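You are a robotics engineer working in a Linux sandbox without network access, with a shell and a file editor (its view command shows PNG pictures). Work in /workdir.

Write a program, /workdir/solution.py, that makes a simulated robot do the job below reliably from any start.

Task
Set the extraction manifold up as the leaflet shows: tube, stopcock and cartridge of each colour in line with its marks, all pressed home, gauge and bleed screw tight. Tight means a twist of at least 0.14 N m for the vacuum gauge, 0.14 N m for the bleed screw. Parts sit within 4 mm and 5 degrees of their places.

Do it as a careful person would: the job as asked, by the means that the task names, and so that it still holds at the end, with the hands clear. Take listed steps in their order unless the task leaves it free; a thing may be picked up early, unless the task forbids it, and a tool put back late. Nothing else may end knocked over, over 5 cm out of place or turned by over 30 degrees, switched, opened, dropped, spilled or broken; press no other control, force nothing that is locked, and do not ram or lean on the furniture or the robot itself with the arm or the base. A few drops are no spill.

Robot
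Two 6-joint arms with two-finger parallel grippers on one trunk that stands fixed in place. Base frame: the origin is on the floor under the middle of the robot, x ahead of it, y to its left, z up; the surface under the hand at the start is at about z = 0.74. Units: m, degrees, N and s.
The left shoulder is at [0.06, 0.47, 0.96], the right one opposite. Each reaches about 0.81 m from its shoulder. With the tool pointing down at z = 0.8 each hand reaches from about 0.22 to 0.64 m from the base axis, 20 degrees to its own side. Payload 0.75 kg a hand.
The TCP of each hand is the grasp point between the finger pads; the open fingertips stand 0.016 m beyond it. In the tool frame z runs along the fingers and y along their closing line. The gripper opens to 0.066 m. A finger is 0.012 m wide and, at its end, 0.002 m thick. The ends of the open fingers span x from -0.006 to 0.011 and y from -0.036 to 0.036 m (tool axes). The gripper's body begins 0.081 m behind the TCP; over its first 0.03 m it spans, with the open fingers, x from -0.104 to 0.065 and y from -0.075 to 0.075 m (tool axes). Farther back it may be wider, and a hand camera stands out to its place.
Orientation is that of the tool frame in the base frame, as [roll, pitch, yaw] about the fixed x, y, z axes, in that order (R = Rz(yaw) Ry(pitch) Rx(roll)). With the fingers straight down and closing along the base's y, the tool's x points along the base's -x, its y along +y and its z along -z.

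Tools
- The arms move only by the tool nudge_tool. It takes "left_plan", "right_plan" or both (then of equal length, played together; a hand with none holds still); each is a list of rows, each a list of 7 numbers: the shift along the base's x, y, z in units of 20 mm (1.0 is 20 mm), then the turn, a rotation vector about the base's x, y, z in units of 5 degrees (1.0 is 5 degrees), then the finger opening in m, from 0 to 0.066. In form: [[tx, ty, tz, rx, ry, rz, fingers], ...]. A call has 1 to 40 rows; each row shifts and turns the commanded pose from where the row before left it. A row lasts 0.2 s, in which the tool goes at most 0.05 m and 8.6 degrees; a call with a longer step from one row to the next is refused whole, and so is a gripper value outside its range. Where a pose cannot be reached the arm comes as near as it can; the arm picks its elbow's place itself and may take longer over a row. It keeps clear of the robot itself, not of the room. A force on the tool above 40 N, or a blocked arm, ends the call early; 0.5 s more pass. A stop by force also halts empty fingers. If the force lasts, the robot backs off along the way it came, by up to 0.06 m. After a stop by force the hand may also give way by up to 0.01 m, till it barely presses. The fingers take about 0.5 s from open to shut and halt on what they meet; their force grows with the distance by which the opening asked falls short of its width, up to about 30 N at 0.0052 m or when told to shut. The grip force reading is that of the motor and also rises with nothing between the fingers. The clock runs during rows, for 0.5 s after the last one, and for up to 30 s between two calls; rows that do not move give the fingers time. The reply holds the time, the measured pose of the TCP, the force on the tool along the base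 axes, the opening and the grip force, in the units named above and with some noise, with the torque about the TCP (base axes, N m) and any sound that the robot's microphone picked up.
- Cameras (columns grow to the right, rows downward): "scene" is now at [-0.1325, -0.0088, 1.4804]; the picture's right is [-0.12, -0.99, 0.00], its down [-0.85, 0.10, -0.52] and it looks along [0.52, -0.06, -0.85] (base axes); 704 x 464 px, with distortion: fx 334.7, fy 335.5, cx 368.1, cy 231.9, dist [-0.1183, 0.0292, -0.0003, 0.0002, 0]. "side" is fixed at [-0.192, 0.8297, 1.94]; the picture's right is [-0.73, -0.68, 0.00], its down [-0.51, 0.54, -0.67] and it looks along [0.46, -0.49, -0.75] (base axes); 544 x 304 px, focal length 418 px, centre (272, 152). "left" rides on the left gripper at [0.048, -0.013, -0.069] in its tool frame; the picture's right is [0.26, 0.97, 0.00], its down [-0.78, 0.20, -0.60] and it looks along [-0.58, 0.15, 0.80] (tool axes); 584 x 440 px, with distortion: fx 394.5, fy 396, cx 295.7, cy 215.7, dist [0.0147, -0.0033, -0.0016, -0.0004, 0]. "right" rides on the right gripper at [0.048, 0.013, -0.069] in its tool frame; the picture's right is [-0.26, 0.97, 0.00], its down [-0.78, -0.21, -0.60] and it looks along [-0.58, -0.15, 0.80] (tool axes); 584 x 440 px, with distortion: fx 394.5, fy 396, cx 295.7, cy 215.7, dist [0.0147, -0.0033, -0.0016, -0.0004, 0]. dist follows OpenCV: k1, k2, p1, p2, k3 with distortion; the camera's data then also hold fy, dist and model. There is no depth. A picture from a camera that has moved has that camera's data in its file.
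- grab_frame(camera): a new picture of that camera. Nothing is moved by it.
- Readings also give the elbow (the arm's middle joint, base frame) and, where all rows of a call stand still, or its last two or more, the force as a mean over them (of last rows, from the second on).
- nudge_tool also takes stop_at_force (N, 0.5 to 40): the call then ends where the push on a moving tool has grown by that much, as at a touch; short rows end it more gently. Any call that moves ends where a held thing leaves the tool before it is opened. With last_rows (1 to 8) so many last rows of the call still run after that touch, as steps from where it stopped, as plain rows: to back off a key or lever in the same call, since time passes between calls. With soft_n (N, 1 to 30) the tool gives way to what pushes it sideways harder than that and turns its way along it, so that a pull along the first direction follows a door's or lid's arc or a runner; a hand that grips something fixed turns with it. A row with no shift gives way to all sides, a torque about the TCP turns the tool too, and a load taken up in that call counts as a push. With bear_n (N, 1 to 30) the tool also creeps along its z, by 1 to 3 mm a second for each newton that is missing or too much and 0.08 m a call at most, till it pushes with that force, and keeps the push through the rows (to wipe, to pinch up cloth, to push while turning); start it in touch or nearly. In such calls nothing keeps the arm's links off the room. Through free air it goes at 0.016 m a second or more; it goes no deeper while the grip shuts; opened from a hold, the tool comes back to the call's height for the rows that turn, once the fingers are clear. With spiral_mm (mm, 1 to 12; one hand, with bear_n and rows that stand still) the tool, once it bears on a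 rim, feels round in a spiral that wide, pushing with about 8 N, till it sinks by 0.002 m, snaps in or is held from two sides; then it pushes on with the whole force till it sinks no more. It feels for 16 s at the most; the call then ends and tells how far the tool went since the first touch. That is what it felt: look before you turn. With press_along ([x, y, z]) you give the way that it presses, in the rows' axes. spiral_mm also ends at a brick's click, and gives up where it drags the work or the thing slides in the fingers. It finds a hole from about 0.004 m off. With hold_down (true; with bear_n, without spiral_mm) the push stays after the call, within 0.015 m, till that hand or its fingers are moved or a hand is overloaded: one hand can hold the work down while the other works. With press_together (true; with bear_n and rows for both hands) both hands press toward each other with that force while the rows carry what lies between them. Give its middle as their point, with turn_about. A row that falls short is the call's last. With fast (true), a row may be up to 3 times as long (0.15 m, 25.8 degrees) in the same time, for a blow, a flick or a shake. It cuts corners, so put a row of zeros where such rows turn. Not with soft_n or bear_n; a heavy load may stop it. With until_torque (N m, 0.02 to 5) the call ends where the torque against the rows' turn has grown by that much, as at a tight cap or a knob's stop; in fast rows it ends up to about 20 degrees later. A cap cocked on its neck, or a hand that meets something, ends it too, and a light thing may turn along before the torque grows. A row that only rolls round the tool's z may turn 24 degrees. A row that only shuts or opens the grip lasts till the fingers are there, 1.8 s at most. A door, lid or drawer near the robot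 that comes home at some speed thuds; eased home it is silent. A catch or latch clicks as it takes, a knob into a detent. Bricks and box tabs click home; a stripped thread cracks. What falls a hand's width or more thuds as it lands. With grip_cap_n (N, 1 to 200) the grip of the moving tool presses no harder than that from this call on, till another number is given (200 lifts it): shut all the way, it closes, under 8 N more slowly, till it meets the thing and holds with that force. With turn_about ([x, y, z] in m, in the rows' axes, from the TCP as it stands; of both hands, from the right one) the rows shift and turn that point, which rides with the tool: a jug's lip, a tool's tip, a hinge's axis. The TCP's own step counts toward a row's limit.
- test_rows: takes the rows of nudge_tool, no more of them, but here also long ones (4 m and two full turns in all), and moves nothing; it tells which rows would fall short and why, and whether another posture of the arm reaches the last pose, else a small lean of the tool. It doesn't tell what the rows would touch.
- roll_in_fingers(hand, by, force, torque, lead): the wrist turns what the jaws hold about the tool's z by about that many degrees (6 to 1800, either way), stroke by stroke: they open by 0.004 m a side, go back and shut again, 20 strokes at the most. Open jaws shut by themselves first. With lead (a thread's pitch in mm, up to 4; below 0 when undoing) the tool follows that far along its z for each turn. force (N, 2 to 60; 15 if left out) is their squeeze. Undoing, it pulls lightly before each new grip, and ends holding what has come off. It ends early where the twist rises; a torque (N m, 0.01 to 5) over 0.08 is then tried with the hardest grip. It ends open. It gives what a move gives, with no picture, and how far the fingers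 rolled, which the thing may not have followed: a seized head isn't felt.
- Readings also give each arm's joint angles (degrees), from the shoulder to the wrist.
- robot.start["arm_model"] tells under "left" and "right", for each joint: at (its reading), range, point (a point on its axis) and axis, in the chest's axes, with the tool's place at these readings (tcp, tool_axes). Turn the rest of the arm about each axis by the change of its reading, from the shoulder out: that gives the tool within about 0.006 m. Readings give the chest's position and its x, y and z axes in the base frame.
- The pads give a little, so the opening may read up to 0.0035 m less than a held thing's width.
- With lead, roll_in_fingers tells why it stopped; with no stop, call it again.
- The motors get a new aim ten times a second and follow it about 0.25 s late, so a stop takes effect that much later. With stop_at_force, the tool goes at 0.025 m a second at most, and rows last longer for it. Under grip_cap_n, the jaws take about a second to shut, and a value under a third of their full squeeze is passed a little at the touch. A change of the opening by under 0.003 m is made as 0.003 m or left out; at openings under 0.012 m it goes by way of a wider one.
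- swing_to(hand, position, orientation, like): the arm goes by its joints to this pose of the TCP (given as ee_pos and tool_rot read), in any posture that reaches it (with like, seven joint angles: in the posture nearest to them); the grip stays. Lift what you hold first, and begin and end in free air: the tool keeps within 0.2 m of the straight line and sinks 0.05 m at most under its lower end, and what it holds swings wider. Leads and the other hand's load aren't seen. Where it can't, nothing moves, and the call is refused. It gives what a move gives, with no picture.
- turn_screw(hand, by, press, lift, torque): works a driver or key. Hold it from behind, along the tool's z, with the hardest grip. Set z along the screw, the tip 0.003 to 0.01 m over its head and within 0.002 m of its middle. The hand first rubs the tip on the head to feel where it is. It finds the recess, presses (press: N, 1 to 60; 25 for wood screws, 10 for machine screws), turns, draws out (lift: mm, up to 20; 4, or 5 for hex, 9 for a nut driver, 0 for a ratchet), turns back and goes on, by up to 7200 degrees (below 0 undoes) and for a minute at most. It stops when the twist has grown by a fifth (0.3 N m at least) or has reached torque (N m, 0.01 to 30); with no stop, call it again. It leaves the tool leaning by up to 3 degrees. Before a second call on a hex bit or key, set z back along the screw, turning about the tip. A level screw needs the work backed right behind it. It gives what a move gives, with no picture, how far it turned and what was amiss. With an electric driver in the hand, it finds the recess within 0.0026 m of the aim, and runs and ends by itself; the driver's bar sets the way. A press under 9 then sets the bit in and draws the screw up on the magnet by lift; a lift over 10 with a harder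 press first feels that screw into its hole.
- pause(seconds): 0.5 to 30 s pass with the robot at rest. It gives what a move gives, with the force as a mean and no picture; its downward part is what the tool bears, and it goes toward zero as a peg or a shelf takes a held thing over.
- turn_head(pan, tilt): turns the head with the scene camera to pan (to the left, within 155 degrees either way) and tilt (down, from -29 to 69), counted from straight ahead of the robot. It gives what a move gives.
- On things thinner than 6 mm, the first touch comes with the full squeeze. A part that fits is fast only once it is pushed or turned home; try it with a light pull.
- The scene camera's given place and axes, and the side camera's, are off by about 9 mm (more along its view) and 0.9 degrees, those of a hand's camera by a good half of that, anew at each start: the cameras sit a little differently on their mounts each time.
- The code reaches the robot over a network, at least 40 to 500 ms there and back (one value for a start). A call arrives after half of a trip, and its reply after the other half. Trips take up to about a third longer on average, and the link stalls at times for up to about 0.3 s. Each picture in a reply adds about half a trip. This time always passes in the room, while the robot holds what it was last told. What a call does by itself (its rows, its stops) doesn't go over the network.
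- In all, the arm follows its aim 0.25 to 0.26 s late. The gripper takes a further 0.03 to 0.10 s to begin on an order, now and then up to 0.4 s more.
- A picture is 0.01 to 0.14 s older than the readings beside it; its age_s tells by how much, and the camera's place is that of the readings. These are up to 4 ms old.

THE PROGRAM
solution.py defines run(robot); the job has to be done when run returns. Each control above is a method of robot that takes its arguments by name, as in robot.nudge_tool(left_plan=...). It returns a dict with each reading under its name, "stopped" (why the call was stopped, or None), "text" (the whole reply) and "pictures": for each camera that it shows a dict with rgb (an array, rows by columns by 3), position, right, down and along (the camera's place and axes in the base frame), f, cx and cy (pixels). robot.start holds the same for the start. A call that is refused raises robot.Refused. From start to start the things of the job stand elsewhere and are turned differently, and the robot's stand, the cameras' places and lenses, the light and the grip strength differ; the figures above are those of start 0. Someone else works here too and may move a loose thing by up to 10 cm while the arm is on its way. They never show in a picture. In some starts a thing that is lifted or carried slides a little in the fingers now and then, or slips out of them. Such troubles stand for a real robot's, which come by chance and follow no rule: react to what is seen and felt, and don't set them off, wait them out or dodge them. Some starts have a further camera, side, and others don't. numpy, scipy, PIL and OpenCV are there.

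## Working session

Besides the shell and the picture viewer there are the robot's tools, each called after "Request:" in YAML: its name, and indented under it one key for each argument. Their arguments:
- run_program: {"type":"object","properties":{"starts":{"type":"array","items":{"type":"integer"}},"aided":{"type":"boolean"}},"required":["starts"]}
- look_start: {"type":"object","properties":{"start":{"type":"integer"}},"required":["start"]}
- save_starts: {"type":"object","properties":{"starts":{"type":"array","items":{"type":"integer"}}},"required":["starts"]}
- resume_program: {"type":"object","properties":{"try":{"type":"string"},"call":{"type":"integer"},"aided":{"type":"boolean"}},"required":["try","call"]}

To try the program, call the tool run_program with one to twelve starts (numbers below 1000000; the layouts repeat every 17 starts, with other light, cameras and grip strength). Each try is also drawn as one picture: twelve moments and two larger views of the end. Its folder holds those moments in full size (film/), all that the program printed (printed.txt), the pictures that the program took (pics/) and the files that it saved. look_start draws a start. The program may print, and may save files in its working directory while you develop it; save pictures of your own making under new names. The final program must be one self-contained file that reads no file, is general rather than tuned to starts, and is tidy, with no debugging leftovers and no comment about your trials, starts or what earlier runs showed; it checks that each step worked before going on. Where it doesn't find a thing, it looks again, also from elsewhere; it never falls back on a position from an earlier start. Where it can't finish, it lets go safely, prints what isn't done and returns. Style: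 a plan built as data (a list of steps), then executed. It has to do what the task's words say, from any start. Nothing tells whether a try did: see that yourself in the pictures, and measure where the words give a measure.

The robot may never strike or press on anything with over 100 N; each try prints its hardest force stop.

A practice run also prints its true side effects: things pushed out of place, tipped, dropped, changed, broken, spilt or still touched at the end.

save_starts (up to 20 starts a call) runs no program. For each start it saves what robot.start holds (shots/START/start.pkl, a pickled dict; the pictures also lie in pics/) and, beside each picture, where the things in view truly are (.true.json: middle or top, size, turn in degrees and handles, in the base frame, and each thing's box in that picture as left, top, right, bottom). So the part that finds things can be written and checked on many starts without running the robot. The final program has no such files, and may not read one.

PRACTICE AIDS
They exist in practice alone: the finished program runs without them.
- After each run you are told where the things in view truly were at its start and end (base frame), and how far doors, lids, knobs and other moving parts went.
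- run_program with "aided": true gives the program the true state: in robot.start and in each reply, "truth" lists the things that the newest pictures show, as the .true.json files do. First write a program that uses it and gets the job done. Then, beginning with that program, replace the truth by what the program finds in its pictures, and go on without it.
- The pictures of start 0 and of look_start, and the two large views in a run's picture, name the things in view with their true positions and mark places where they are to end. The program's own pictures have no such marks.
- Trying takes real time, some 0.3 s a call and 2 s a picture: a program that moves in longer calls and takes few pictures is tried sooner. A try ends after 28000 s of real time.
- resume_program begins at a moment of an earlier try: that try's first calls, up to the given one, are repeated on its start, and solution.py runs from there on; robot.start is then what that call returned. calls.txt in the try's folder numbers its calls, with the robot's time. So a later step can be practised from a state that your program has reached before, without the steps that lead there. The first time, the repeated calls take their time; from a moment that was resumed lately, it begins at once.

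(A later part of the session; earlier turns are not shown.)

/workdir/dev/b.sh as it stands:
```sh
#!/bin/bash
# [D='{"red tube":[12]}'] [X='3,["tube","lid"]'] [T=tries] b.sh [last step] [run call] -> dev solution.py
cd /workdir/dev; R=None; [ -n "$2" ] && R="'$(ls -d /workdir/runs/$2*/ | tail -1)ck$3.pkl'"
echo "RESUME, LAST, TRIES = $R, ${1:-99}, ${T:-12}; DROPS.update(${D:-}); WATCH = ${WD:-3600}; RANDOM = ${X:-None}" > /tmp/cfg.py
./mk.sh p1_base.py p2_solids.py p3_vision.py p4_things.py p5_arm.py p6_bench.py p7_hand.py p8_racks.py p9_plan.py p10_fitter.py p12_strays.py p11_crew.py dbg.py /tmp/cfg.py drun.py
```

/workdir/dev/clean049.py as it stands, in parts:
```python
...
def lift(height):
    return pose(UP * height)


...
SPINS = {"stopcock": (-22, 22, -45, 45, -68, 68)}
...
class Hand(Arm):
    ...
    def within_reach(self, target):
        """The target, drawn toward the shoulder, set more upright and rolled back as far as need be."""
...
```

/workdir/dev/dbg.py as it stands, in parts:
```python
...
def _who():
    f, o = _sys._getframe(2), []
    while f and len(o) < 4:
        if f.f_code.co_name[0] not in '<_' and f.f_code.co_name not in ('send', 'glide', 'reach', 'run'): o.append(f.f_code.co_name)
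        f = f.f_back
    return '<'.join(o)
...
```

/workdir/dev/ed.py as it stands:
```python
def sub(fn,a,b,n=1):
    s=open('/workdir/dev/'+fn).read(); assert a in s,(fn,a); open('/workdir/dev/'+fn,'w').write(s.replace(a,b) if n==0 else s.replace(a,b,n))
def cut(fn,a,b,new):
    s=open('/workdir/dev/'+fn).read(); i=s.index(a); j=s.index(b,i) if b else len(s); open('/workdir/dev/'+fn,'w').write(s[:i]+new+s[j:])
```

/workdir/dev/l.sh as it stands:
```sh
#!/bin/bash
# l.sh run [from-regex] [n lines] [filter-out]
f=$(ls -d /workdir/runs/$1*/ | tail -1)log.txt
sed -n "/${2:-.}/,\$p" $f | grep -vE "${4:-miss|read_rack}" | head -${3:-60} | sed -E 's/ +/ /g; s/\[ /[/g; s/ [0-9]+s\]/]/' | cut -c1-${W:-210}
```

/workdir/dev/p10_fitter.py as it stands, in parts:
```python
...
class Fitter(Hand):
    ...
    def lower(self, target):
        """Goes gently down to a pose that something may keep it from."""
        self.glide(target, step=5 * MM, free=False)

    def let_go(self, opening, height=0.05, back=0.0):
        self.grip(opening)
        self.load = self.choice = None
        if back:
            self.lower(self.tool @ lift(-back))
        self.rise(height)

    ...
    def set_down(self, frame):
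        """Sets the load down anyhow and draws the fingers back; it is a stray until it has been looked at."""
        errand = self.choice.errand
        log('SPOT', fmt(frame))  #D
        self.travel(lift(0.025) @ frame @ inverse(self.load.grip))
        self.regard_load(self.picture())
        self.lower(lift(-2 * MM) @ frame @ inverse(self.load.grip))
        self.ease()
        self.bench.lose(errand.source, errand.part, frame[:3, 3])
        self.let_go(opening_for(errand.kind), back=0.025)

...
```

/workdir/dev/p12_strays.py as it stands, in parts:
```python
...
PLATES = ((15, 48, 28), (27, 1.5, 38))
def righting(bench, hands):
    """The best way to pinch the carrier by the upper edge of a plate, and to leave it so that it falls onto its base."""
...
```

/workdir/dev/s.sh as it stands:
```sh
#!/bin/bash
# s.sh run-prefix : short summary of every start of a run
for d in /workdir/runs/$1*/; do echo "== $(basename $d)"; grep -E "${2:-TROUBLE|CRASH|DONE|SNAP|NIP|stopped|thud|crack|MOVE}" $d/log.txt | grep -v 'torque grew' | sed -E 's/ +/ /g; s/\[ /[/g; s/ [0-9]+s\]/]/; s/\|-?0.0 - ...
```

```bash
cd /workdir/dev; W=150 ./l.sh 051 . 75 'miss|read_rack|nudge.*go<|CK|GUESS|surplus' | awk 'NR<44'
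```

```text
[80] ###### 2 set the carrier into the tank
[84] FOUND carrier (382.3 99.2 770.9|-82.6 -75.0 58.6) lean 104 centre [0.338 0.103 0.763]
[84] TRUE tube carrier [0.34, 0.106, 0.761] 85.0 105 [0.719, 0.802]
[84] RESCUE left cost 0.64 to None (540.0 520.0 754.7|-0.0 -43.5 174.7) grip (-2.0 -21.0 48.0|-90.0 0.0 0.0) tool (330.6 102.1 780.0|124.9 113.7 13.9)
[86] fit p34 find<look<sight<fetch s0.77 w0.44 d0.62 n331 ch [-1. 0.8 -0.2] [-0.1 0.1 0.3]
[88] fit p35 glance<look<line_up<descend s0.68 w0.37 d0.32 n364 ch [1. -1.3 0.6] [-0.1 -0.2 -0.1]
[90] fit p36 glance<look<line_up<descend s0.60 w0.43 d0.34 n419 ch [-0.3 0.3 -0.5] [-0.1 -0.1 0.1]
[91] nudge l 1 grip<close_on<fetch<retrieve F [-1. -0.1 5.8] w5.7 z778.1
[93] fit p37 fit_at<regard_load<fetch<retrieve s0.82 w0.74 d0.32 n139 ch [-0.4 -0.1 1.3] [-0.5 -0.9 0.4]
[93] SPOT (540.0 520.0 754.7|-0.0 -43.5 174.7)
[95] fit p38 fit_at<regard_load<set_down<deliver s0.85 w0.38 d0.43 n141 ch [-0.1 -0.6 1.5] [-0.2 -0.3 0.1]
[95] fit p38 fit_at<regard_load<set_down<deliver s0.84 w0.63 d0.39 n139 ch [-0. -0.9 1.5] [-0.3 -0.3 -0. ]
[96] nudge l 7 lower<set_down<deliver<retrieve F [-12.2 -3.9 6.4] w5.7 z802.4
[97] nudge l 2 ease<set_down<deliver<retrieve F [3.2 1.3 -3.3] w5.7 z802.3
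[104] FOUND carrier (523.7 524.4 772.5|-3.6 140.9 -109.4) lean 104 centre [0.526 0.48 0.765]
[104] TRUE tube carrier [0.522, 0.488, 0.761] -177.0 105 [0.719, 0.802]
[104] RESCUE left cost 1.07 to None (380.0 320.0 754.7|-22.0 -22.0 88.0) grip (-0.4 -21.3 48.0|-89.4 -11.8 11.8) tool (526.6 472.7 780.2|-1.2 164.3 21
[106] fit p41 find<look<sight<fetch s0.94 w0.67 d0.62 n258 ch [-2.4 0.2 -0.5] [-0.1 -0.1 0.5]
[108] fit p42 glance<look<line_up<descend s0.79 w0.71 d0.42 n321 ch [0.8 -0.4 0.4] [-0. -0.1 0.2]
[110] fit p43 glance<look<line_up<descend s0.69 w0.40 d0.72 n375 ch [0.1 -0. -0.6] [-0.2 -0.1 0.2]
[111] nudge l 1 grip<close_on<fetch<retrieve F [-5.1 0.6 2.8] w5.7 z779.0
[113] fit p44 fit_at<regard_load<fetch<retrieve s0.77 w0.68 d0.74 n132 ch [-0.4 0.1 -0.3] [-0.2 -0.7 1.5]
[113] SPOT (380.0 320.0 754.7|-22.0 -22.0 88.0)
[115] fit p45 fit_at<regard_load<set_down<deliver s0.41 w0.04 d1.13 n137 ch [0.3 0.6 -0.1] [0.6 -1. 4.2]
[115] fit p45 fit_at<regard_load<set_down<deliver s0.52 w0.32 d0.48 n138 ch [1.1 0.5 -0.1] [0.1 -0.3 12.8]
[115] SLIDE set_down<deliver<retrieve<fit (1.5 0.4 0.1|0.3 0.3 11.3) s0.52
[116] nudge l 14 lower<set_down<deliver<retrieve F [-6.1 0.9 6.7] w5.7 z808.7
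[117] nudge l 2 ease<set_down<deliver<retrieve F [-6.2 2.5 -1.5] w5.7 z809.2
[124] FOUND carrier (401.5 319.0 740.3|-0.1 -0.1 101.3) lean 0 centre [0.405 0.32 0.785]
[124] TRUE tube carrier [0.399, 0.321, 0.782] 101.0 0 [0.74, 0.824]
[124] ===== carrier left cost 0.27 tilt 24 head 180 turns 0 0
[126] fit p48 find<look<sight<fetch s0.95 w0.67 d0.54 n362 ch [-1.3 -0.6 -0.5] [0.2 0.1 0. ]
[128] fit p49 glance<look<line_up<descend s0.91 w0.79 d0.44 n318 ch [0.2 0.1 0.4] [-0. -0. -0.]
[130] fit p50 glance<look<line_up<descend s0.91 w0.77 d0.31 n331 ch [-0.1 0.2 0.6] [-0.1 0. 0.1]
[131] nudge l 1 grip<close_on<fetch<fit F [-2.3 1.7 2.5] w37.5 z801.0
[133] fit p51 fit_at<regard_load<fetch<fit s0.91 w0.83 d0.31 n310 ch [-0.1 -0.4 0.6] [-0.2 -0. 0.2]
[136] fit p52 fit_at<regard_load<watch<put_in_tank s0.88 w0.76 d0.37 n284 ch [-0.1 -0.4 0.7] [0.2 0.2 0.1]
[138] fit p53 watch<watch<put_in_tank<deliver s0.90 w0.78 d0.73 n438 ch [1.4 -0.6 1. ] [0.8 -0.3 -0.3]
[138] fit p53 find<watch<watch<put_in_tank s0.90 w0.82 d1.31 n260 ch [1.5 -3.4 -1.6] [0.5 -0. -0.7]
[138] link [1.4 -0.6 1. ] rel (-2.1 5.4 131.2|0.4 1.2 0.4)
[138] TRUE carrier in tank [-0.8 5.9 171. ] yaw 0.0 tilts 0 1 foot [0.866, 0.956] base [0.481, 0.059, 0.787] -98.0
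[140] fit p54 fit_at<regard_load<watch<put_in_tank s0.89 w0.77 d0.30 n287 ch [-0.1 -0.4 0.8] [0.1 0.1 0.1]
[141] fit p55 watch<watch<put_in_tank<deliver s0.85 w0.71 d0.81 n428 ch [1.3 -1.6 -2.3] [0.9 -0.3 -0.4]
```

```bash
cd /workdir/dev; W=150 ./l.sh 051 '^.95 ' 12 'GUESS|fit p'; W=150 ./l.sh 051 '^.117 ' 7 'GUESS|fit p'; ls ../runs/051*/film
```

```text
[96] nudge l 7 lower<set_down<deliver<retrieve F [-12.2 -3.9 6.4] w5.7 z802.4
[96] miss [0.6 0.1 3.4] [0.2 -0.1 -0.1]
[97] nudge l 2 ease<set_down<deliver<retrieve F [3.2 1.3 -3.3] w5.7 z802.3
[98] nudge l 1 grip<let_go<set_down<deliver F [-2.1 -1.3 -1.6] w23.8 z802.8
[99] nudge l 7 lower<let_go<set_down<deliver F [-12.9 -6.2 2. ] w23.8 z815.8
[99] miss [-0.3 -0.3 1.5] [-0.3 -0.4 -0.7]
[100] nudge l 8 go<rise<let_go<set_down F [14.4 6.3 -5.6] w23.8 z861.1
[100] miss [-2.7 -0.3 -4.2] [-0.4 0.6 -0.9]
[101] nudge l 24 go<travel<search<retrieve F [8.2 1.6 4. ] w66.0 z1048.7
[101] miss [-2.3 -1.3 8.1] [0.1 -1.4 0.1]
[103] nudge l 26 go<travel<search<retrieve F [8.4 -2.4 4.6] w66.0 z1050.9
[103] miss [-2.6 -0.7 4.8] [0.1 -0.1 -0.2]
[117] nudge l 2 ease<set_down<deliver<retrieve F [-6.2 2.5 -1.5] w5.7 z809.2
[118] nudge l 1 grip<let_go<set_down<deliver F [-6.4 2.3 -1.4] w23.8 z809.8
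[119] nudge l 7 lower<let_go<set_down<deliver F [-15. 3.3 2.9] w23.8 z820.8
[119] miss [0.7 -0.3 -0.4] [0.2 0.3 -0. ]
[120] nudge l 8 go<rise<let_go<set_down F [13.7 -3.7 -5. ] w23.8 z868.9
[120] miss [0.6 -1.1 -1.6] [0.3 0.1 0.1]
[121] nudge l 17 go<travel<search<retrieve F [9.2 0.6 2.8] w65.5 z1047.8
00_214s.png
01_226s.png
02_239s.png
03_254s.png
04_269s.png
05_285s.png
06_304s.png
07_320s.png
08_339s.png
09_364s.png
10_388s.png
11_391s.png
```

```bash
cd /workdir/dev; cat > /tmp/e.py <<'E'
from ed import *
sub('p10_fitter.py','back=0.025)','back=0.045)')
sub('p10_fitter.py','self.lower(self.tool @ lift(-back))','self.lower(self.within_reach(self.tool @ lift(-back)))')
sub('dbg.py',"('send', 'glide', 'reach', 'run')","('send', 'glide', 'reach', 'run', 'fit_at')")
E
PYTHONPATH=. python /tmp/e.py
WD=5400 X='2,["stopcock","cartridge","gauge","bleed screw","carrier","lid"]' ./b.sh && echo ok
```

```text
ok
```

Request:
run_program:
  starts: [68,73,74,75,77,78,79,82,83,84,86,87]
  aided: true

```text
start 68: the program ran to its end; ended at 1488 s after 550 calls; force stops 0; side effects: none; picture: runs/052_start68/film.png
truly, at the start (base frame, m): manifold tank middle [0.427, -0.066, 0.787], turned -105.0 degrees; tube carrier middle [0.434, 0.249, 0.782], turned -80.0 degrees; manifold lid middle [0.406, -0.397, 0.765], turned -91.0 degrees; red collection tube middle [0.574, 0.169, 0.781], turned -76.0 degrees; yellow collection tube middle [0.547, 0.277, 0.781], turned -76.0 degrees; green collection tube middle [0.582, 0.133, 0.781], turned -76.0 degrees; blue collection tube middle [0.556, 0.241, 0.781], turned -76.0 degrees; purple collection tube middle [0.565, 0.205, 0.781], turned -76.0 degrees; red stopcock middle [0.56, -0.278, 0.766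], turned -90.0 degrees; red cartridge middle [0.666, 0.256, 0.781], turned -86.0 degrees; yellow stopcock middle [0.56, -0.315, 0.766], turned -90.0 degrees; yellow cartridge middle [0.673, 0.146, 0.781], turned -86.0 degrees; green stopcock middle [0.56, -0.204, 0.766], turned -90.0 degrees; green cartridge middle [0.668, 0.219, 0.781], turned -86.0 degrees; blue stopcock middle [0.561, -0.352, 0.766], turned -90.0 degrees; blue cartridge middle [0.664, 0.293, 0.781], turned -86.0 degrees
truly, at the end (base frame, m): manifold tank middle [0.386, -0.013, 0.787], turned -85.0 degrees; tube carrier middle [0.386, -0.013, 0.788], turned -85.0 degrees; manifold lid middle [0.386, -0.02, 0.832], turned -85.0 degrees; red collection tube middle [0.38, 0.055, 0.787], turned -55.0 degrees; yellow collection tube middle [0.383, 0.021, 0.787], turned -146.0 degrees; green collection tube middle [0.386, -0.013, 0.787], turned -114.0 degrees; blue collection tube middle [0.389, -0.046, 0.787], turned -111.0 degrees; purple collection tube middle [0.393, -0.08, 0.787], turned -113.0 degrees; red stopcock middle [0.644, -0.04, 0.745], turned -98.0 degrees; red cartridge middle [0.666, 0.256, 0.781], turned -86.0 degrees; yellow stopcock middle [0.56, -0.315, 0.766], turned -90.0 degrees; yellow cartridge middle [0.673, 0.146, 0.781], turned -86.0 degrees; green stopcock middle [0.559, -0.204, 0.766], turned -90.0 degrees; green cartridge middle [0.668, 0.219, 0.781], turned -86.0 degrees; blue stopcock middle [0.56, -0.352, 0.766], turned -90.0 degrees; blue cartridge middle [0.664, 0.293, 0.781], turned -86.0 degrees
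failed in press the stopcocks home no hand gets at the red stopcock

start 73: the program ran to its end; ended at 1898 s after 787 calls; force stops 0; side effects: none; picture: runs/052_start73/film.png
truly, at the start (base frame, m): manifold tank middle [0.524, -0.037, 0.787], turned 7.0 degrees; tube carrier middle [0.383, 0.399, 0.782], turned 87.0 degrees; manifold lid middle [0.374, -0.279, 0.765], turned -89.0 degrees; red collection tube middle [0.486, 0.253, 0.781], turned -82.0 degrees; yellow collection tube middle [0.47, 0.363, 0.781], turned -82.0 degrees; green collection tube middle [0.491, 0.216, 0.781], turned -82.0 degrees; blue collection tube middle [0.475, 0.326, 0.781], turned -82.0 degrees; purple collection tube middle [0.48, 0.289, 0.781], turned -82.0 degrees; red stopcock middle [0.516, -0.275, 0.766], turned -96.0 degrees; red cartridge middle [0.658, 0.359, 0.781], turned -89.0 degrees; yellow stopcock middle [0.512, -0.312, 0.766], turned -96.0 degrees; yellow cartridge middle [0.66, 0.248, 0.781], turned -89.0 degrees; green stopcock middle [0.524, -0.201, 0.766], turned -96.0 degrees; green cartridge middle [0.659, 0.322, 0.781], turned -89.0 degrees; blue stopcock middle [0.508, -0.348, 0.766], turned -96.0 degrees; blue cartridge middle [0.658, 0.396, 0.781], turned -89.0 degrees
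truly, at the end (base frame, m): manifold tank middle [0.366, 0.018, 0.787], turned 95.0 degrees; tube carrier middle [0.366, 0.017, 0.788], turned -85.0 degrees; manifold lid middle [0.366, 0.011, 0.832], turned -85.0 degrees; green collection tube middle [0.367, 0.016, 0.787], turned -130.0 degrees; red stopcock middle [0.355, 0.084, 0.867], turned -81.0 degrees; red cartridge middle [0.656, 0.36, 0.781], turned -90.0 degrees; yellow stopcock middle [0.358, 0.05, 0.867], turned -86.0 degrees; yellow cartridge middle [0.648, 0.255, 0.793], turned -79.0 degrees; green stopcock middle [0.361, 0.016, 0.867], turned -85.0 degrees; green cartridge middle [0.366, 0.016, 0.914], turned -175.0 degrees; blue stopcock middle [0.364, -0.017, 0.867], turned -86.0 degrees; blue cartridge middle [0.368, -0.018, 0.914], turned -101.0 degrees; purple stopcock middle [0.367, -0.051, 0.867], turned -84.0 degrees; purple cartridge middle [0.371, -0.051, 0.914], turned -145.0 degrees; vacuum gauge middle [0.355, 0.132, 0.867], turned -101.0 degrees; bleed screw middle [0.375, -0.099, 0.864], turned -25.0 degrees
crashed in press the cartridges home

start 74: the program ran to its end; ended at 1622 s after 819 calls; force stops 1, the hardest at 42 N; side effects: none; picture: runs/052_start74/film.png
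truly, at the start (base frame, m): manifold tank middle [0.491, -0.054, 0.787], turned -105.0 degrees; tube carrier middle [0.298, 0.302, 0.782], turned -95.0 degrees; manifold lid middle [0.283, -0.06, 0.765], turned 95.0 degrees; red collection tube middle [0.399, 0.226, 0.781], turned -101.0 degrees; yellow collection tube middle [0.419, 0.335, 0.781], turned -101.0 degrees; green collection tube middle [0.392, 0.189, 0.781], turned -101.0 degrees; blue collection tube middle [0.412, 0.298, 0.781], turned -101.0 degrees; purple collection tube middle [0.406, 0.262, 0.781], turned -101.0 degrees; red stopcock middle [0.391, -0.343, 0.766], turned -87.0 degrees; red cartridge middle [0.521, 0.257, 0.781], turned -68.0 degrees; yellow stopcock middle [0.393, -0.38, 0.766], turned -87.0 degrees; yellow cartridge middle [0.563, 0.155, 0.781], turned -68.0 degrees; green stopcock middle [0.388, -0.269, 0.766], turned -87.0 degrees; green cartridge middle [0.535, 0.223, 0.781], turned -68.0 degrees; blue stopcock middle [0.395, -0.417, 0.766], turned -87.0 degrees; blue cartridge middle [0.507, 0.292, 0.781], turned -68.0 degrees
truly, at the end (base frame, m): manifold tank middle [0.377, -0.02, 0.787], turned -86.0 degrees; tube carrier middle [0.376, -0.022, 0.788], turned -86.0 degrees; manifold lid middle [0.376, -0.027, 0.832], turned -86.0 degrees; red collection tube middle [0.372, 0.046, 0.787], turned -149.0 degrees; yellow collection tube middle [0.374, 0.012, 0.787], turned -156.0 degrees; green collection tube middle [0.376, -0.022, 0.787], turned -176.0 degrees; blue collection tube middle [0.379, -0.056, 0.787], turned 166.0 degrees; purple collection tube middle [0.381, -0.09, 0.787], turned 168.0 degrees; red stopcock middle [0.367, 0.047, 0.867], turned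 -86.0 degrees; red cartridge middle [0.372, 0.047, 0.914], turned -101.0 degrees; yellow stopcock middle [0.369, 0.013, 0.867], turned -87.0 degrees; yellow cartridge middle [0.374, 0.013, 0.914], turned -86.0 degrees; green stopcock middle [0.371, -0.021, 0.867], turned -87.0 degrees; green cartridge middle [0.376, -0.021, 0.914], turned -71.0 degrees; blue stopcock middle [0.373, -0.055, 0.867], turned -86.0 degrees; blue cartridge middle [0.378, -0.055, 0.914], turned -71.0 degrees

start 75: the program ran to its end; ended at 513 s after 163 calls; force stops 0; side effects: wj tube carrier on the floor; picture: runs/052_start75/film.png
truly, at the start (base frame, m): manifold tank middle [0.515, -0.019, 0.787], turned -50.0 degrees; tube carrier middle [0.38, 0.275, 0.782], turned 88.0 degrees; manifold lid middle [0.403, -0.314, 0.765], turned -91.0 degrees; red collection tube middle [0.505, 0.198, 0.781], turned -88.0 degrees; yellow collection tube middle [0.501, 0.309, 0.781], turned -88.0 degrees; green collection tube middle [0.507, 0.161, 0.781], turned -88.0 degrees; blue collection tube middle [0.502, 0.272, 0.781], turned -88.0 degrees; purple collection tube middle [0.504, 0.235, 0.781], turned -88.0 degrees; red stopcock middle [0.499, -0.349, 0.766], turned -103.0 degrees; red cartridge middle [0.61, 0.294, 0.781], turned -65.0 degrees; yellow stopcock middle [0.491, -0.386, 0.766], turned -103.0 degrees; yellow cartridge middle [0.656, 0.193, 0.781], turned -65.0 degrees; green stopcock middle [0.515, -0.277, 0.766], turned -103.0 degrees; green cartridge middle [0.625, 0.26, 0.781], turned -65.0 degrees; blue stopcock middle [0.483, -0.422, 0.766], turned -103.0 degrees; blue cartridge middle [0.594, 0.328, 0.781], turned -65.0 degrees
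truly, at the end (base frame, m): manifold tank middle [0.472, 0.021, 0.787], turned -22.0 degrees; tube carrier middle [0.385, 0.381, 0.021], turned -162.0 degrees; manifold lid middle [0.403, -0.314, 0.765], turned -91.0 degrees; red collection tube middle [0.505, 0.198, 0.781], turned -88.0 degrees; yellow collection tube middle [0.501, 0.309, 0.781], turned -88.0 degrees; green collection tube middle [0.507, 0.161, 0.781], turned -88.0 degrees; blue collection tube middle [0.502, 0.272, 0.781], turned -88.0 degrees; purple collection tube middle [0.504, 0.235, 0.781], turned -88.0 degrees; red stopcock middle [0.499, -0.349, 0.766], turned -103.0 degrees; red cartridge middle [0.61, 0.294, 0.781], turned -65.0 degrees; yellow stopcock middle [0.491, -0.386, 0.766], turned -103.0 degrees; yellow cartridge middle [0.656, 0.193, 0.781], turned -65.0 degrees; green stopcock middle [0.515, -0.277, 0.766], turned -103.0 degrees; green cartridge middle [0.625, 0.26, 0.781], turned -65.0 degrees; blue stopcock middle [0.483, -0.422, 0.766], turned -103.0 degrees; blue cartridge middle [0.594, 0.328, 0.781], turned -65.0 degrees
crashed in set the carrier into the tank

start 77: the program ran to its end; ended at 223 s after 82 calls; force stops 0; side effects: none; picture: runs/052_start77/film.png
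truly, at the start (base frame, m): manifold tank middle [0.428, -0.029, 0.787], turned -113.0 degrees; tube carrier middle [0.254, 0.256, 0.782], turned -89.0 degrees; manifold lid middle [0.245, -0.306, 0.765], turned -93.0 degrees; red collection tube middle [0.333, 0.25, 0.781], turned -96.0 degrees; yellow collection tube middle [0.345, 0.361, 0.781], turned -96.0 degrees; green collection tube middle [0.329, 0.214, 0.781], turned -96.0 degrees; blue collection tube middle [0.341, 0.324, 0.781], turned -96.0 degrees; purple collection tube middle [0.337, 0.287, 0.781], turned -96.0 degrees; red stopcock middle [0.353, -0.287, 0.766], turned -88.0 degrees; red cartridge middle [0.432, 0.294, 0.781], turned -100.0 degrees; yellow stopcock middle [0.354, -0.324, 0.766], turned -88.0 degrees; yellow cartridge middle [0.413, 0.185, 0.781], turned -100.0 degrees; green stopcock middle [0.35, -0.213, 0.766], turned -88.0 degrees; green cartridge middle [0.425, 0.258, 0.781], turned -100.0 degrees; blue stopcock middle [0.356, -0.361, 0.766], turned -88.0 degrees; blue cartridge middle [0.438, 0.33, 0.781], turned -100.0 degrees
truly, at the end (base frame, m): manifold tank middle [0.36, -0.025, 0.787], turned -71.0 degrees; tube carrier middle [0.226, 0.329, 0.782], turned -89.0 degrees; manifold lid middle [0.573, -0.498, 0.765], turned 165.0 degrees; red collection tube middle [0.333, 0.25, 0.781], turned -96.0 degrees; yellow collection tube middle [0.345, 0.361, 0.781], turned -96.0 degrees; green collection tube middle [0.329, 0.214, 0.781], turned -96.0 degrees; blue collection tube middle [0.341, 0.324, 0.781], turned -96.0 degrees; purple collection tube middle [0.337, 0.287, 0.781], turned -96.0 degrees; red stopcock middle [0.353, -0.287, 0.766], turned -88.0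 degrees; red cartridge middle [0.432, 0.294, 0.781], turned -100.0 degrees; yellow stopcock middle [0.354, -0.324, 0.766], turned -88.0 degrees; yellow cartridge middle [0.413, 0.185, 0.781], turned -100.0 degrees; green stopcock middle [0.35, -0.213, 0.766], turned -88.0 degrees; green cartridge middle [0.425, 0.258, 0.781], turned -100.0 degrees; blue stopcock middle [0.356, -0.361, 0.766], turned -88.0 degrees; blue cartridge middle [0.438, 0.33, 0.781], turned -100.0 degrees
failed in set the carrier into the tank no hand reaches both the carrier and its seat

start 78: the program ran to its end; ended at 1314 s after 523 calls; force stops 0; side effects: wj tank lid is still touched; picture: runs/052_start78/film.png
truly, at the start (base frame, m): manifold tank middle [0.459, -0.129, 0.787], turned 168.0 degrees; tube carrier middle [0.275, 0.111, 0.782], turned 76.0 degrees; manifold lid middle [0.288, -0.394, 0.765], turned -83.0 degrees; red collection tube middle [0.376, 0.154, 0.781], turned -91.0 degrees; yellow collection tube middle [0.378, 0.265, 0.781], turned -91.0 degrees; green collection tube middle [0.376, 0.117, 0.781], turned -91.0 degrees; blue collection tube middle [0.377, 0.228, 0.781], turned -91.0 degrees; purple collection tube middle [0.377, 0.191, 0.781], turned -91.0 degrees; red stopcock middle [0.394, -0.314, 0.766], turned -87.0 degrees; red cartridge middle [0.534, 0.247, 0.781], turned -75.0 degrees; yellow stopcock middle [0.395, -0.351, 0.766], turned -87.0 degrees; yellow cartridge middle [0.563, 0.14, 0.781], turned -75.0 degrees; green stopcock middle [0.39, -0.24, 0.766], turned -87.0 degrees; green cartridge middle [0.544, 0.211, 0.781], turned -75.0 degrees; blue stopcock middle [0.397, -0.388, 0.766], turned -87.0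 degrees; blue cartridge middle [0.524, 0.282, 0.781], turned -75.0 degrees
truly, at the end (base frame, m): manifold tank middle [0.365, -0.017, 0.787], turned 136.0 degrees; tube carrier middle [0.367, -0.017, 0.788], turned -44.0 degrees; manifold lid middle [0.398, -0.042, 0.89], turned -44.0 degrees; red collection tube middle [0.317, 0.029, 0.788], turned -102.0 degrees; yellow collection tube middle [0.342, 0.006, 0.788], turned -110.0 degrees; green collection tube middle [0.367, -0.017, 0.787], turned -73.0 degrees; blue collection tube middle [0.392, -0.041, 0.787], turned -72.0 degrees; purple collection tube middle [0.417, -0.065, 0.788], turned -61.0 degrees; red stopcock middle [0.394, -0.314, 0.766], turned -87.0 degrees; red cartridge middle [0.534, 0.247, 0.781], turned -75.0 degrees; yellow stopcock middle [0.395, -0.351, 0.766], turned -87.0 degrees; yellow cartridge middle [0.563, 0.14, 0.781], turned -75.0 degrees; green stopcock middle [0.39, -0.24, 0.766], turned -87.0 degrees; green cartridge middle [0.544, 0.211, 0.781], turned -75.0 degrees; blue stopcock middle [0.397, -0.388, 0.766], turned -87.0 degrees; blue cartridge middle [0.524, 0.282, 0.781], turned -75.0 degrees
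failed in put the lid on the tank was not found

start 79: the program ran to its end; ended at 1804 s after 684 calls; force stops 0; side effects: wj cock blue on the floor; picture: runs/052_start79/film.png
truly, at the start (base frame, m): manifold tank middle [0.39, -0.026, 0.787], turned 5.0 degrees; tube carrier middle [0.44, 0.419, 0.782], turned -149.0 degrees; manifold lid middle [0.283, -0.255, 0.765], turned -95.0 degrees; red collection tube middle [0.302, 0.153, 0.781], turned -105.0 degrees; yellow collection tube middle [0.331, 0.26, 0.781], turned -105.0 degrees; green collection tube middle [0.292, 0.117, 0.781], turned -105.0 degrees; blue collection tube middle [0.321, 0.224, 0.781], turned -105.0 degrees; purple collection tube middle [0.312, 0.189, 0.781], turned -105.0 degrees; red stopcock middle [0.411, -0.302, 0.766], turned -104.0 degrees; red cartridge middle [0.557, 0.227, 0.781], turned -86.0 degrees; yellow stopcock middle [0.401, -0.337, 0.766], turned -104.0 degrees; yellow cartridge middle [0.564, 0.116, 0.781], turned -86.0 degrees; green stopcock middle [0.429, -0.23, 0.766], turned -104.0 degrees; green cartridge middle [0.56, 0.19, 0.781], turned -86.0 degrees; blue stopcock middle [0.392, -0.373, 0.766], turned -104.0 degrees; blue cartridge middle [0.555, 0.264, 0.781], turned -86.0 degrees
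truly, at the end (base frame, m): manifold tank middle [0.391, -0.005, 0.787], turned -81.0 degrees; tube carrier middle [0.393, -0.006, 0.788], turned -81.0 degrees; manifold lid middle [0.391, -0.011, 0.832], turned -81.0 degrees; red collection tube middle [0.383, 0.061, 0.787], turned -142.0 degrees; yellow collection tube middle [0.387, 0.027, 0.787], turned -142.0 degrees; green collection tube middle [0.392, -0.007, 0.787], turned -126.0 degrees; blue collection tube middle [0.398, -0.04, 0.787], turned -171.0 degrees; purple collection tube middle [0.403, -0.073, 0.787], turned -97.0 degrees; red stopcock middle [0.375, 0.061, 0.867], turned -82.0 degrees; red cartridge middle [0.557, 0.227, 0.781], turned -86.0 degrees; yellow stopcock middle [0.381, 0.028, 0.867], turned -80.0 degrees; yellow cartridge middle [0.564, 0.116, 0.781], turned -86.0 degrees; green stopcock middle [0.386, -0.006, 0.867], turned -80.0 degrees; green cartridge middle [0.56, 0.19, 0.781], turned -86.0 degrees; blue stopcock middle [0.282, 0.398, 0.005], turned 45.0 degrees; blue cartridge middle [0.555, 0.264, 0.781], turned -86.0 degrees
crashed in press the stopcocks home

start 82: the program ran to its end; ended at 1893 s after 936 calls; force stops 0; side effects: none; picture: runs/052_start82/film.png
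truly, at the start (base frame, m): manifold tank middle [0.472, -0.05, 0.787], turned -177.0 degrees; tube carrier middle [0.307, 0.176, 0.782], turned -90.0 degrees; manifold lid middle [0.333, -0.305, 0.765], turned 95.0 degrees; red collection tube middle [0.464, 0.209, 0.781], turned -66.0 degrees; yellow collection tube middle [0.418, 0.311, 0.781], turned -66.0 degrees; green collection tube middle [0.479, 0.176, 0.781], turned -66.0 degrees; blue collection tube middle [0.433, 0.277, 0.781], turned -66.0 degrees; purple collection tube middle [0.448, 0.243, 0.781], turned -66.0 degrees; red stopcock middle [0.433, -0.383, 0.766], turned -89.0 degrees; red cartridge middle [0.568, 0.273, 0.781], turned -98.0 degrees; yellow stopcock middle [0.433, -0.42, 0.766], turned -89.0 degrees; yellow cartridge middle [0.552, 0.163, 0.781], turned -98.0 degrees; green stopcock middle [0.431, -0.309, 0.766], turned -89.0 degrees; green cartridge middle [0.562, 0.237, 0.781], turned -98.0 degrees; blue stopcock middle [0.434, -0.457, 0.766], turned -89.0 degrees; blue cartridge middle [0.573, 0.31, 0.781], turned -98.0 degrees
truly, at the end (base frame, m): manifold tank middle [0.371, -0.041, 0.787], turned -70.0 degrees; tube carrier middle [0.372, -0.04, 0.788], turned -70.0 degrees; manifold lid middle [0.373, -0.048, 0.832], turned -70.0 degrees; red collection tube middle [0.349, 0.024, 0.787], turned -99.0 degrees; yellow collection tube middle [0.361, -0.008, 0.787], turned -39.0 degrees; green collection tube middle [0.373, -0.04, 0.787], turned -23.0 degrees; blue collection tube middle [0.384, -0.072, 0.787], turned -21.0 degrees; purple collection tube middle [0.396, -0.104, 0.787], turned -20.0 degrees; red stopcock middle [0.343, 0.02, 0.867], turned -70.0 degrees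; red cartridge middle [0.347, 0.021, 0.914], turned -130.0 degrees; yellow stopcock middle [0.355, -0.012, 0.867], turned -69.0 degrees; yellow cartridge middle [0.359, -0.011, 0.914], turned -117.0 degrees; green stopcock middle [0.366, -0.044, 0.867], turned -69.0 degrees; green cartridge middle [0.371, -0.043, 0.914], turned -170.0 degrees; blue stopcock middle [0.378, -0.076, 0.867], turned -69.0 degrees; blue cartridge middle [0.383, -0.074, 0.914], turned -115.0 degrees

start 83: the program ran to its end; ended at 343 s after 178 calls; force stops 0; side effects: none; picture: runs/052_start83/film.png
truly, at the start (base frame, m): manifold tank middle [0.589, -0.06, 0.787], turned 84.0 degrees; tube carrier middle [0.326, 0.31, 0.782], turned -92.0 degrees; manifold lid middle [0.354, -0.283, 0.765], turned -93.0 degrees; red collection tube middle [0.409, 0.193, 0.781], turned -95.0 degrees; yellow collection tube middle [0.42, 0.303, 0.781], turned -95.0 degrees; green collection tube middle [0.406, 0.156, 0.781], turned -95.0 degrees; blue collection tube middle [0.416, 0.266, 0.781], turned -95.0 degrees; purple collection tube middle [0.413, 0.229, 0.781], turned -95.0 degrees; red stopcock middle [0.486, -0.346, 0.766], turned -93.0 degrees; red cartridge middle [0.554, 0.249, 0.781], turned -57.0 degrees; yellow stopcock middle [0.484, -0.383, 0.766], turned -93.0 degrees; yellow cartridge middle [0.614, 0.155, 0.781], turned -57.0 degrees; green stopcock middle [0.49, -0.272, 0.766], turned -93.0 degrees; green cartridge middle [0.574, 0.218, 0.781], turned -57.0 degrees; blue stopcock middle [0.482, -0.42, 0.766], turned -93.0 degrees; blue cartridge middle [0.534, 0.28, 0.781], turned -57.0 degrees
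truly, at the end (base frame, m): manifold tank middle [0.391, 0.0, 0.787], turned 121.0 degrees; tube carrier middle [0.367, 0.217, 0.814], turned -58.0 degrees; manifold lid middle [0.354, -0.283, 0.765], turned -93.0 degrees; red collection tube middle [0.412, 0.192, 0.782], turned -97.0 degrees; yellow collection tube middle [0.421, 0.302, 0.781], turned -95.0 degrees; green collection tube middle [0.408, 0.155, 0.782], turned -74.0 degrees; blue collection tube middle [0.418, 0.266, 0.781], turned -95.0 degrees; purple collection tube middle [0.414, 0.229, 0.781], turned -94.0 degrees; red stopcock middle [0.486, -0.346, 0.766], turned -93.0 degrees; red cartridge middle [0.554, 0.249, 0.781], turned -57.0 degrees; yellow stopcock middle [0.484, -0.383, 0.766], turned -93.0 degrees; yellow cartridge middle [0.614, 0.155, 0.781], turned -57.0 degrees; green stopcock middle [0.49, -0.272, 0.766], turned -93.0 degrees; green cartridge middle [0.574, 0.218, 0.781], turned -57.0 degrees; blue stopcock middle [0.482, -0.42, 0.766], turned -93.0 degrees; blue cartridge middle [0.534, 0.28, 0.781], turned -57.0 degrees
failed in set the carrier into the tank the carrier was not found

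start 84: the program ran to its end; ended at 1757 s after 822 calls; force stops 1, the hardest at 40 N; side effects: none; picture: runs/052_start84/film.png
truly, at the start (base frame, m): manifold tank middle [0.526, 0.0, 0.787], turned -43.0 degrees; tube carrier middle [0.334, 0.295, 0.782], turned -87.0 degrees; manifold lid middle [0.318, -0.368, 0.765], turned -93.0 degrees; red collection tube middle [0.42, 0.216, 0.781], turned -87.0 degrees; yellow collection tube middle [0.414, 0.327, 0.781], turned -87.0 degrees; green collection tube middle [0.423, 0.179, 0.781], turned -87.0 degrees; blue collection tube middle [0.416, 0.29, 0.781], turned -87.0 degrees; purple collection tube middle [0.418, 0.253, 0.781], turned -87.0 degrees; red stopcock middle [0.46, -0.288, 0.766], turned -121.0 degrees; red cartridge middle [0.523, 0.279, 0.781], turned -94.0 degrees; yellow stopcock middle [0.442, -0.32, 0.766], turned -121.0 degrees; yellow cartridge middle [0.516, 0.168, 0.781], turned -94.0 degrees; green stopcock middle [0.498, -0.225, 0.766], turned -121.0 degrees; green cartridge middle [0.521, 0.242, 0.781], turned -94.0 degrees; blue stopcock middle [0.423, -0.352, 0.766], turned -121.0 degrees; blue cartridge middle [0.526, 0.316, 0.781], turned -94.0 degrees
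truly, at the end (base frame, m): manifold tank middle [0.329, 0.004, 0.787], turned -80.0 degrees; tube carrier middle [0.33, 0.003, 0.788], turned -80.0 degrees; manifold lid middle [0.329, -0.002, 0.832], turned -80.0 degrees; red collection tube middle [0.318, 0.069, 0.787], turned -125.0 degrees; yellow collection tube middle [0.324, 0.037, 0.787], turned -141.0 degrees; green collection tube middle [0.33, 0.002, 0.787], turned -125.0 degrees; blue collection tube middle [0.336, -0.031, 0.787], turned -125.0 degrees; purple collection tube middle [0.342, -0.064, 0.787], turned -109.0 degrees; red stopcock middle [0.311, 0.07, 0.867], turned -79.0 degrees; red cartridge middle [0.317, 0.07, 0.914], turned -140.0 degrees; yellow stopcock middle [0.317, 0.036, 0.867], turned -80.0 degrees; yellow cartridge middle [0.322, 0.036, 0.914], turned 13.0 degrees; green stopcock middle [0.323, 0.003, 0.867], turned -80.0 degrees; green cartridge middle [0.328, 0.003, 0.914], turned -80.0 degrees; blue stopcock middle [0.329, -0.031, 0.867], turned -81.0 degrees; blue cartridge middle [0.334, -0.03, 0.914], turned -110.0 degrees

start 86: the program ran to its end; ended at 1637 s after 801 calls; force stops 0; side effects: none; picture: runs/052_start86/film.png
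truly, at the start (base frame, m): manifold tank middle [0.61, -0.09, 0.787], turned 119.0 degrees; tube carrier middle [0.443, 0.08, 0.782], turned -90.0 degrees; manifold lid middle [0.438, -0.398, 0.765], turned -84.0 degrees; red collection tube middle [0.55, 0.176, 0.781], turned -119.0 degrees; yellow collection tube middle [0.603, 0.273, 0.781], turned -119.0 degrees; green collection tube middle [0.532, 0.143, 0.781], turned -119.0 degrees; blue collection tube middle [0.585, 0.24, 0.781], turned -119.0 degrees; purple collection tube middle [0.568, 0.208, 0.781], turned -119.0 degrees; red stopcock middle [0.56, -0.404, 0.766], turned -77.0 degrees; red cartridge middle [0.68, 0.251, 0.781], turned -82.0 degrees; yellow stopcock middle [0.568, -0.44, 0.766], turned -77.0 degrees; yellow cartridge middle [0.696, 0.141, 0.781], turned -82.0 degrees; green stopcock middle [0.543, -0.332, 0.766], turned -77.0 degrees; green cartridge middle [0.685, 0.214, 0.781], turned -82.0 degrees; blue stopcock middle [0.576, -0.476, 0.766], turned -77.0 degrees; blue cartridge middle [0.675, 0.287, 0.781], turned -82.0 degrees
truly, at the end (base frame, m): manifold tank middle [0.4, -0.06, 0.787], turned 89.0 degrees; tube carrier middle [0.401, -0.061, 0.788], turned -91.0 degrees; manifold lid middle [0.399, -0.065, 0.832], turned -91.0 degrees; red collection tube middle [0.403, 0.006, 0.787], turned 179.0 degrees; green collection tube middle [0.401, -0.062, 0.787], turned -106.0 degrees; blue collection tube middle [0.401, -0.096, 0.787], turned 180.0 degrees; purple collection tube middle [0.4, -0.13, 0.787], turned -179.0 degrees; red stopcock middle [0.396, 0.009, 0.867], turned -91.0 degrees; red cartridge middle [0.401, 0.009, 0.914], turned -121.0 degrees; yellow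 stopcock middle [0.395, -0.025, 0.867], turned -91.0 degrees; yellow cartridge middle [0.4, -0.025, 0.914], turned -121.0 degrees; green stopcock middle [0.395, -0.059, 0.867], turned -91.0 degrees; green cartridge middle [0.399, -0.059, 0.914], turned -151.0 degrees; blue stopcock middle [0.394, -0.093, 0.867], turned -91.0 degrees; blue cartridge middle [0.398, -0.093, 0.914], turned -121.0 degrees; purple stopcock middle [0.393, -0.127, 0.867], turned -90.0 degrees

start 87: the program ran to its end; ended at 1714 s after 795 calls; force stops 0; side effects: none; picture: runs/052_start87/film.png
truly, at the start (base frame, m): manifold tank middle [0.387, -0.079, 0.787], turned -160.0 degrees; tube carrier middle [0.265, 0.291, 0.782], turned -86.0 degrees; manifold lid middle [0.296, -0.337, 0.765], turned -88.0 degrees; red collection tube middle [0.42, 0.253, 0.781], turned -63.0 degrees; yellow collection tube middle [0.37, 0.352, 0.781], turned -63.0 degrees; green collection tube middle [0.436, 0.22, 0.781], turned -63.0 degrees; blue collection tube middle [0.386, 0.319, 0.781], turned -63.0 degrees; purple collection tube middle [0.403, 0.286, 0.781], turned -63.0 degrees; red stopcock middle [0.41, -0.357, 0.766], turned -96.0 degrees; red cartridge middle [0.515, 0.328, 0.781], turned -87.0 degrees; yellow stopcock middle [0.405, -0.394, 0.766], turned -96.0 degrees; yellow cartridge middle [0.521, 0.217, 0.781], turned -87.0 degrees; green stopcock middle [0.418, -0.284, 0.766], turned -96.0 degrees; green cartridge middle [0.517, 0.291, 0.781], turned -87.0 degrees; blue stopcock middle [0.401, -0.431, 0.766], turned -96.0 degrees; blue cartridge middle [0.513, 0.365, 0.781], turned -87.0 degrees
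truly, at the end (base frame, m): manifold tank middle [0.304, -0.031, 0.787], turned -91.0 degrees; tube carrier middle [0.305, -0.033, 0.788], turned -91.0 degrees; manifold lid middle [0.303, -0.037, 0.832], turned -91.0 degrees; red collection tube middle [0.307, 0.035, 0.787], turned -119.0 degrees; yellow collection tube middle [0.306, 0.001, 0.787], turned -136.0 degrees; green collection tube middle [0.305, -0.032, 0.787], turned -118.0 degrees; blue collection tube middle [0.304, -0.067, 0.787], turned -109.0 degrees; purple collection tube middle [0.304, -0.101, 0.787], turned -91.0 degrees; red stopcock middle [0.3, 0.037, 0.867], turned -91.0 degrees; red cartridge middle [0.305, 0.036, 0.914], turned -151.0 degrees; yellow stopcock middle [0.3, 0.003, 0.867], turned -92.0 degrees; yellow cartridge middle [0.304, 0.002, 0.914], turned -121.0 degrees; green stopcock middle [0.299, -0.031, 0.867], turned -92.0 degrees; green cartridge middle [0.303, -0.031, 0.914], turned -93.0 degrees; blue stopcock middle [0.298, -0.065, 0.867], turned -91.0 degrees; blue cartridge middle [0.302, -0.065, 0.914], turned -106.0 degrees
```

```bash
cd /workdir/dev; for s in 75 77 78 83; do W=140 ./s.sh 052_start$s 'TROUBLE|CRASH|DONE|stopped|thud|crack|ASIDE|FOUND|RESCUE|DROPS|=====.*(carrier|lid)' | sed -E 's/ @ .*//' | awk '!s[substr($0,7,60)]++' | head -14; done
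```

```text
== 052_start75
[0] DROPS {'carrier': [18], 'gauge': [19]}
[50] ===== carrier left cost 0.25 tilt 24 head -0 turns 0 0
[62] TROUBLE Trouble the carrier has slipped out of the fingers
[163] CRASH Hopeless('the carrier is nowhere on the bench') search:2687<retrieve:2694<recover:2730
== 052_start77
[0] DROPS {'purple stopcock': [11], 'gauge': [26]}
[54] ===== carrier left cost 0.10 tilt 8 head -0 turns 0 0
[57] TROUBLE Moved the carrier has moved
[58] ASIDE lid
[81] FOUND lid (578.1 -501.8 739.7|-0.0 -0.3 164.6) lean 0 centre [0.576 -0.494 0.777]
[81] ASIDE carrier
[82] TROUBLE Trouble no hand reaches both the carrier and its seat
== 052_start78
[0] DROPS {'purple stopcock': [22], 'gauge': [19]}
[37] ===== carrier right cost 0.12 tilt 24 head -0 turns 0 0
[258] ===== lid right cost 0.24 tilt 0 head 180 turns 0 0
[284] TROUBLE Lost the tank was not found
== 052_start83
[0] DROPS {'lid': [13], 'carrier': [18]}
[39] TROUBLE Lost the tank was not found
[57] ===== carrier left cost 0.10 tilt 8 head -0 turns 0 0
[69] TROUBLE Trouble the carrier has slipped out of the fingers
[74] FOUND carrier (350.2 200.3 792.9|-45.4 12.8 -68.7) lean 44 centre [0.372 0.219 0.827]
[74] ===== carrier left cost 0.88 tilt 16 head -0 turns 0 0
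[82] TROUBLE Trouble the left hand does not get into line with the carrier
[83] ===== carrier left cost 0.99 tilt 8 head -0 turns 0 0
[92] ===== carrier left cost 0.98 tilt 24 head -0 turns 0 0
[100] TROUBLE Trouble the left hand does not get into line with the carrier
[101] ===== carrier left cost 1.01 tilt 16 head -0 turns 0 0
[111] ===== carrier left cost 0.93 tilt 24 head -0 turns 0 0
[122] ===== carrier left cost 0.92 tilt 16 head -0 turns 0 0
```

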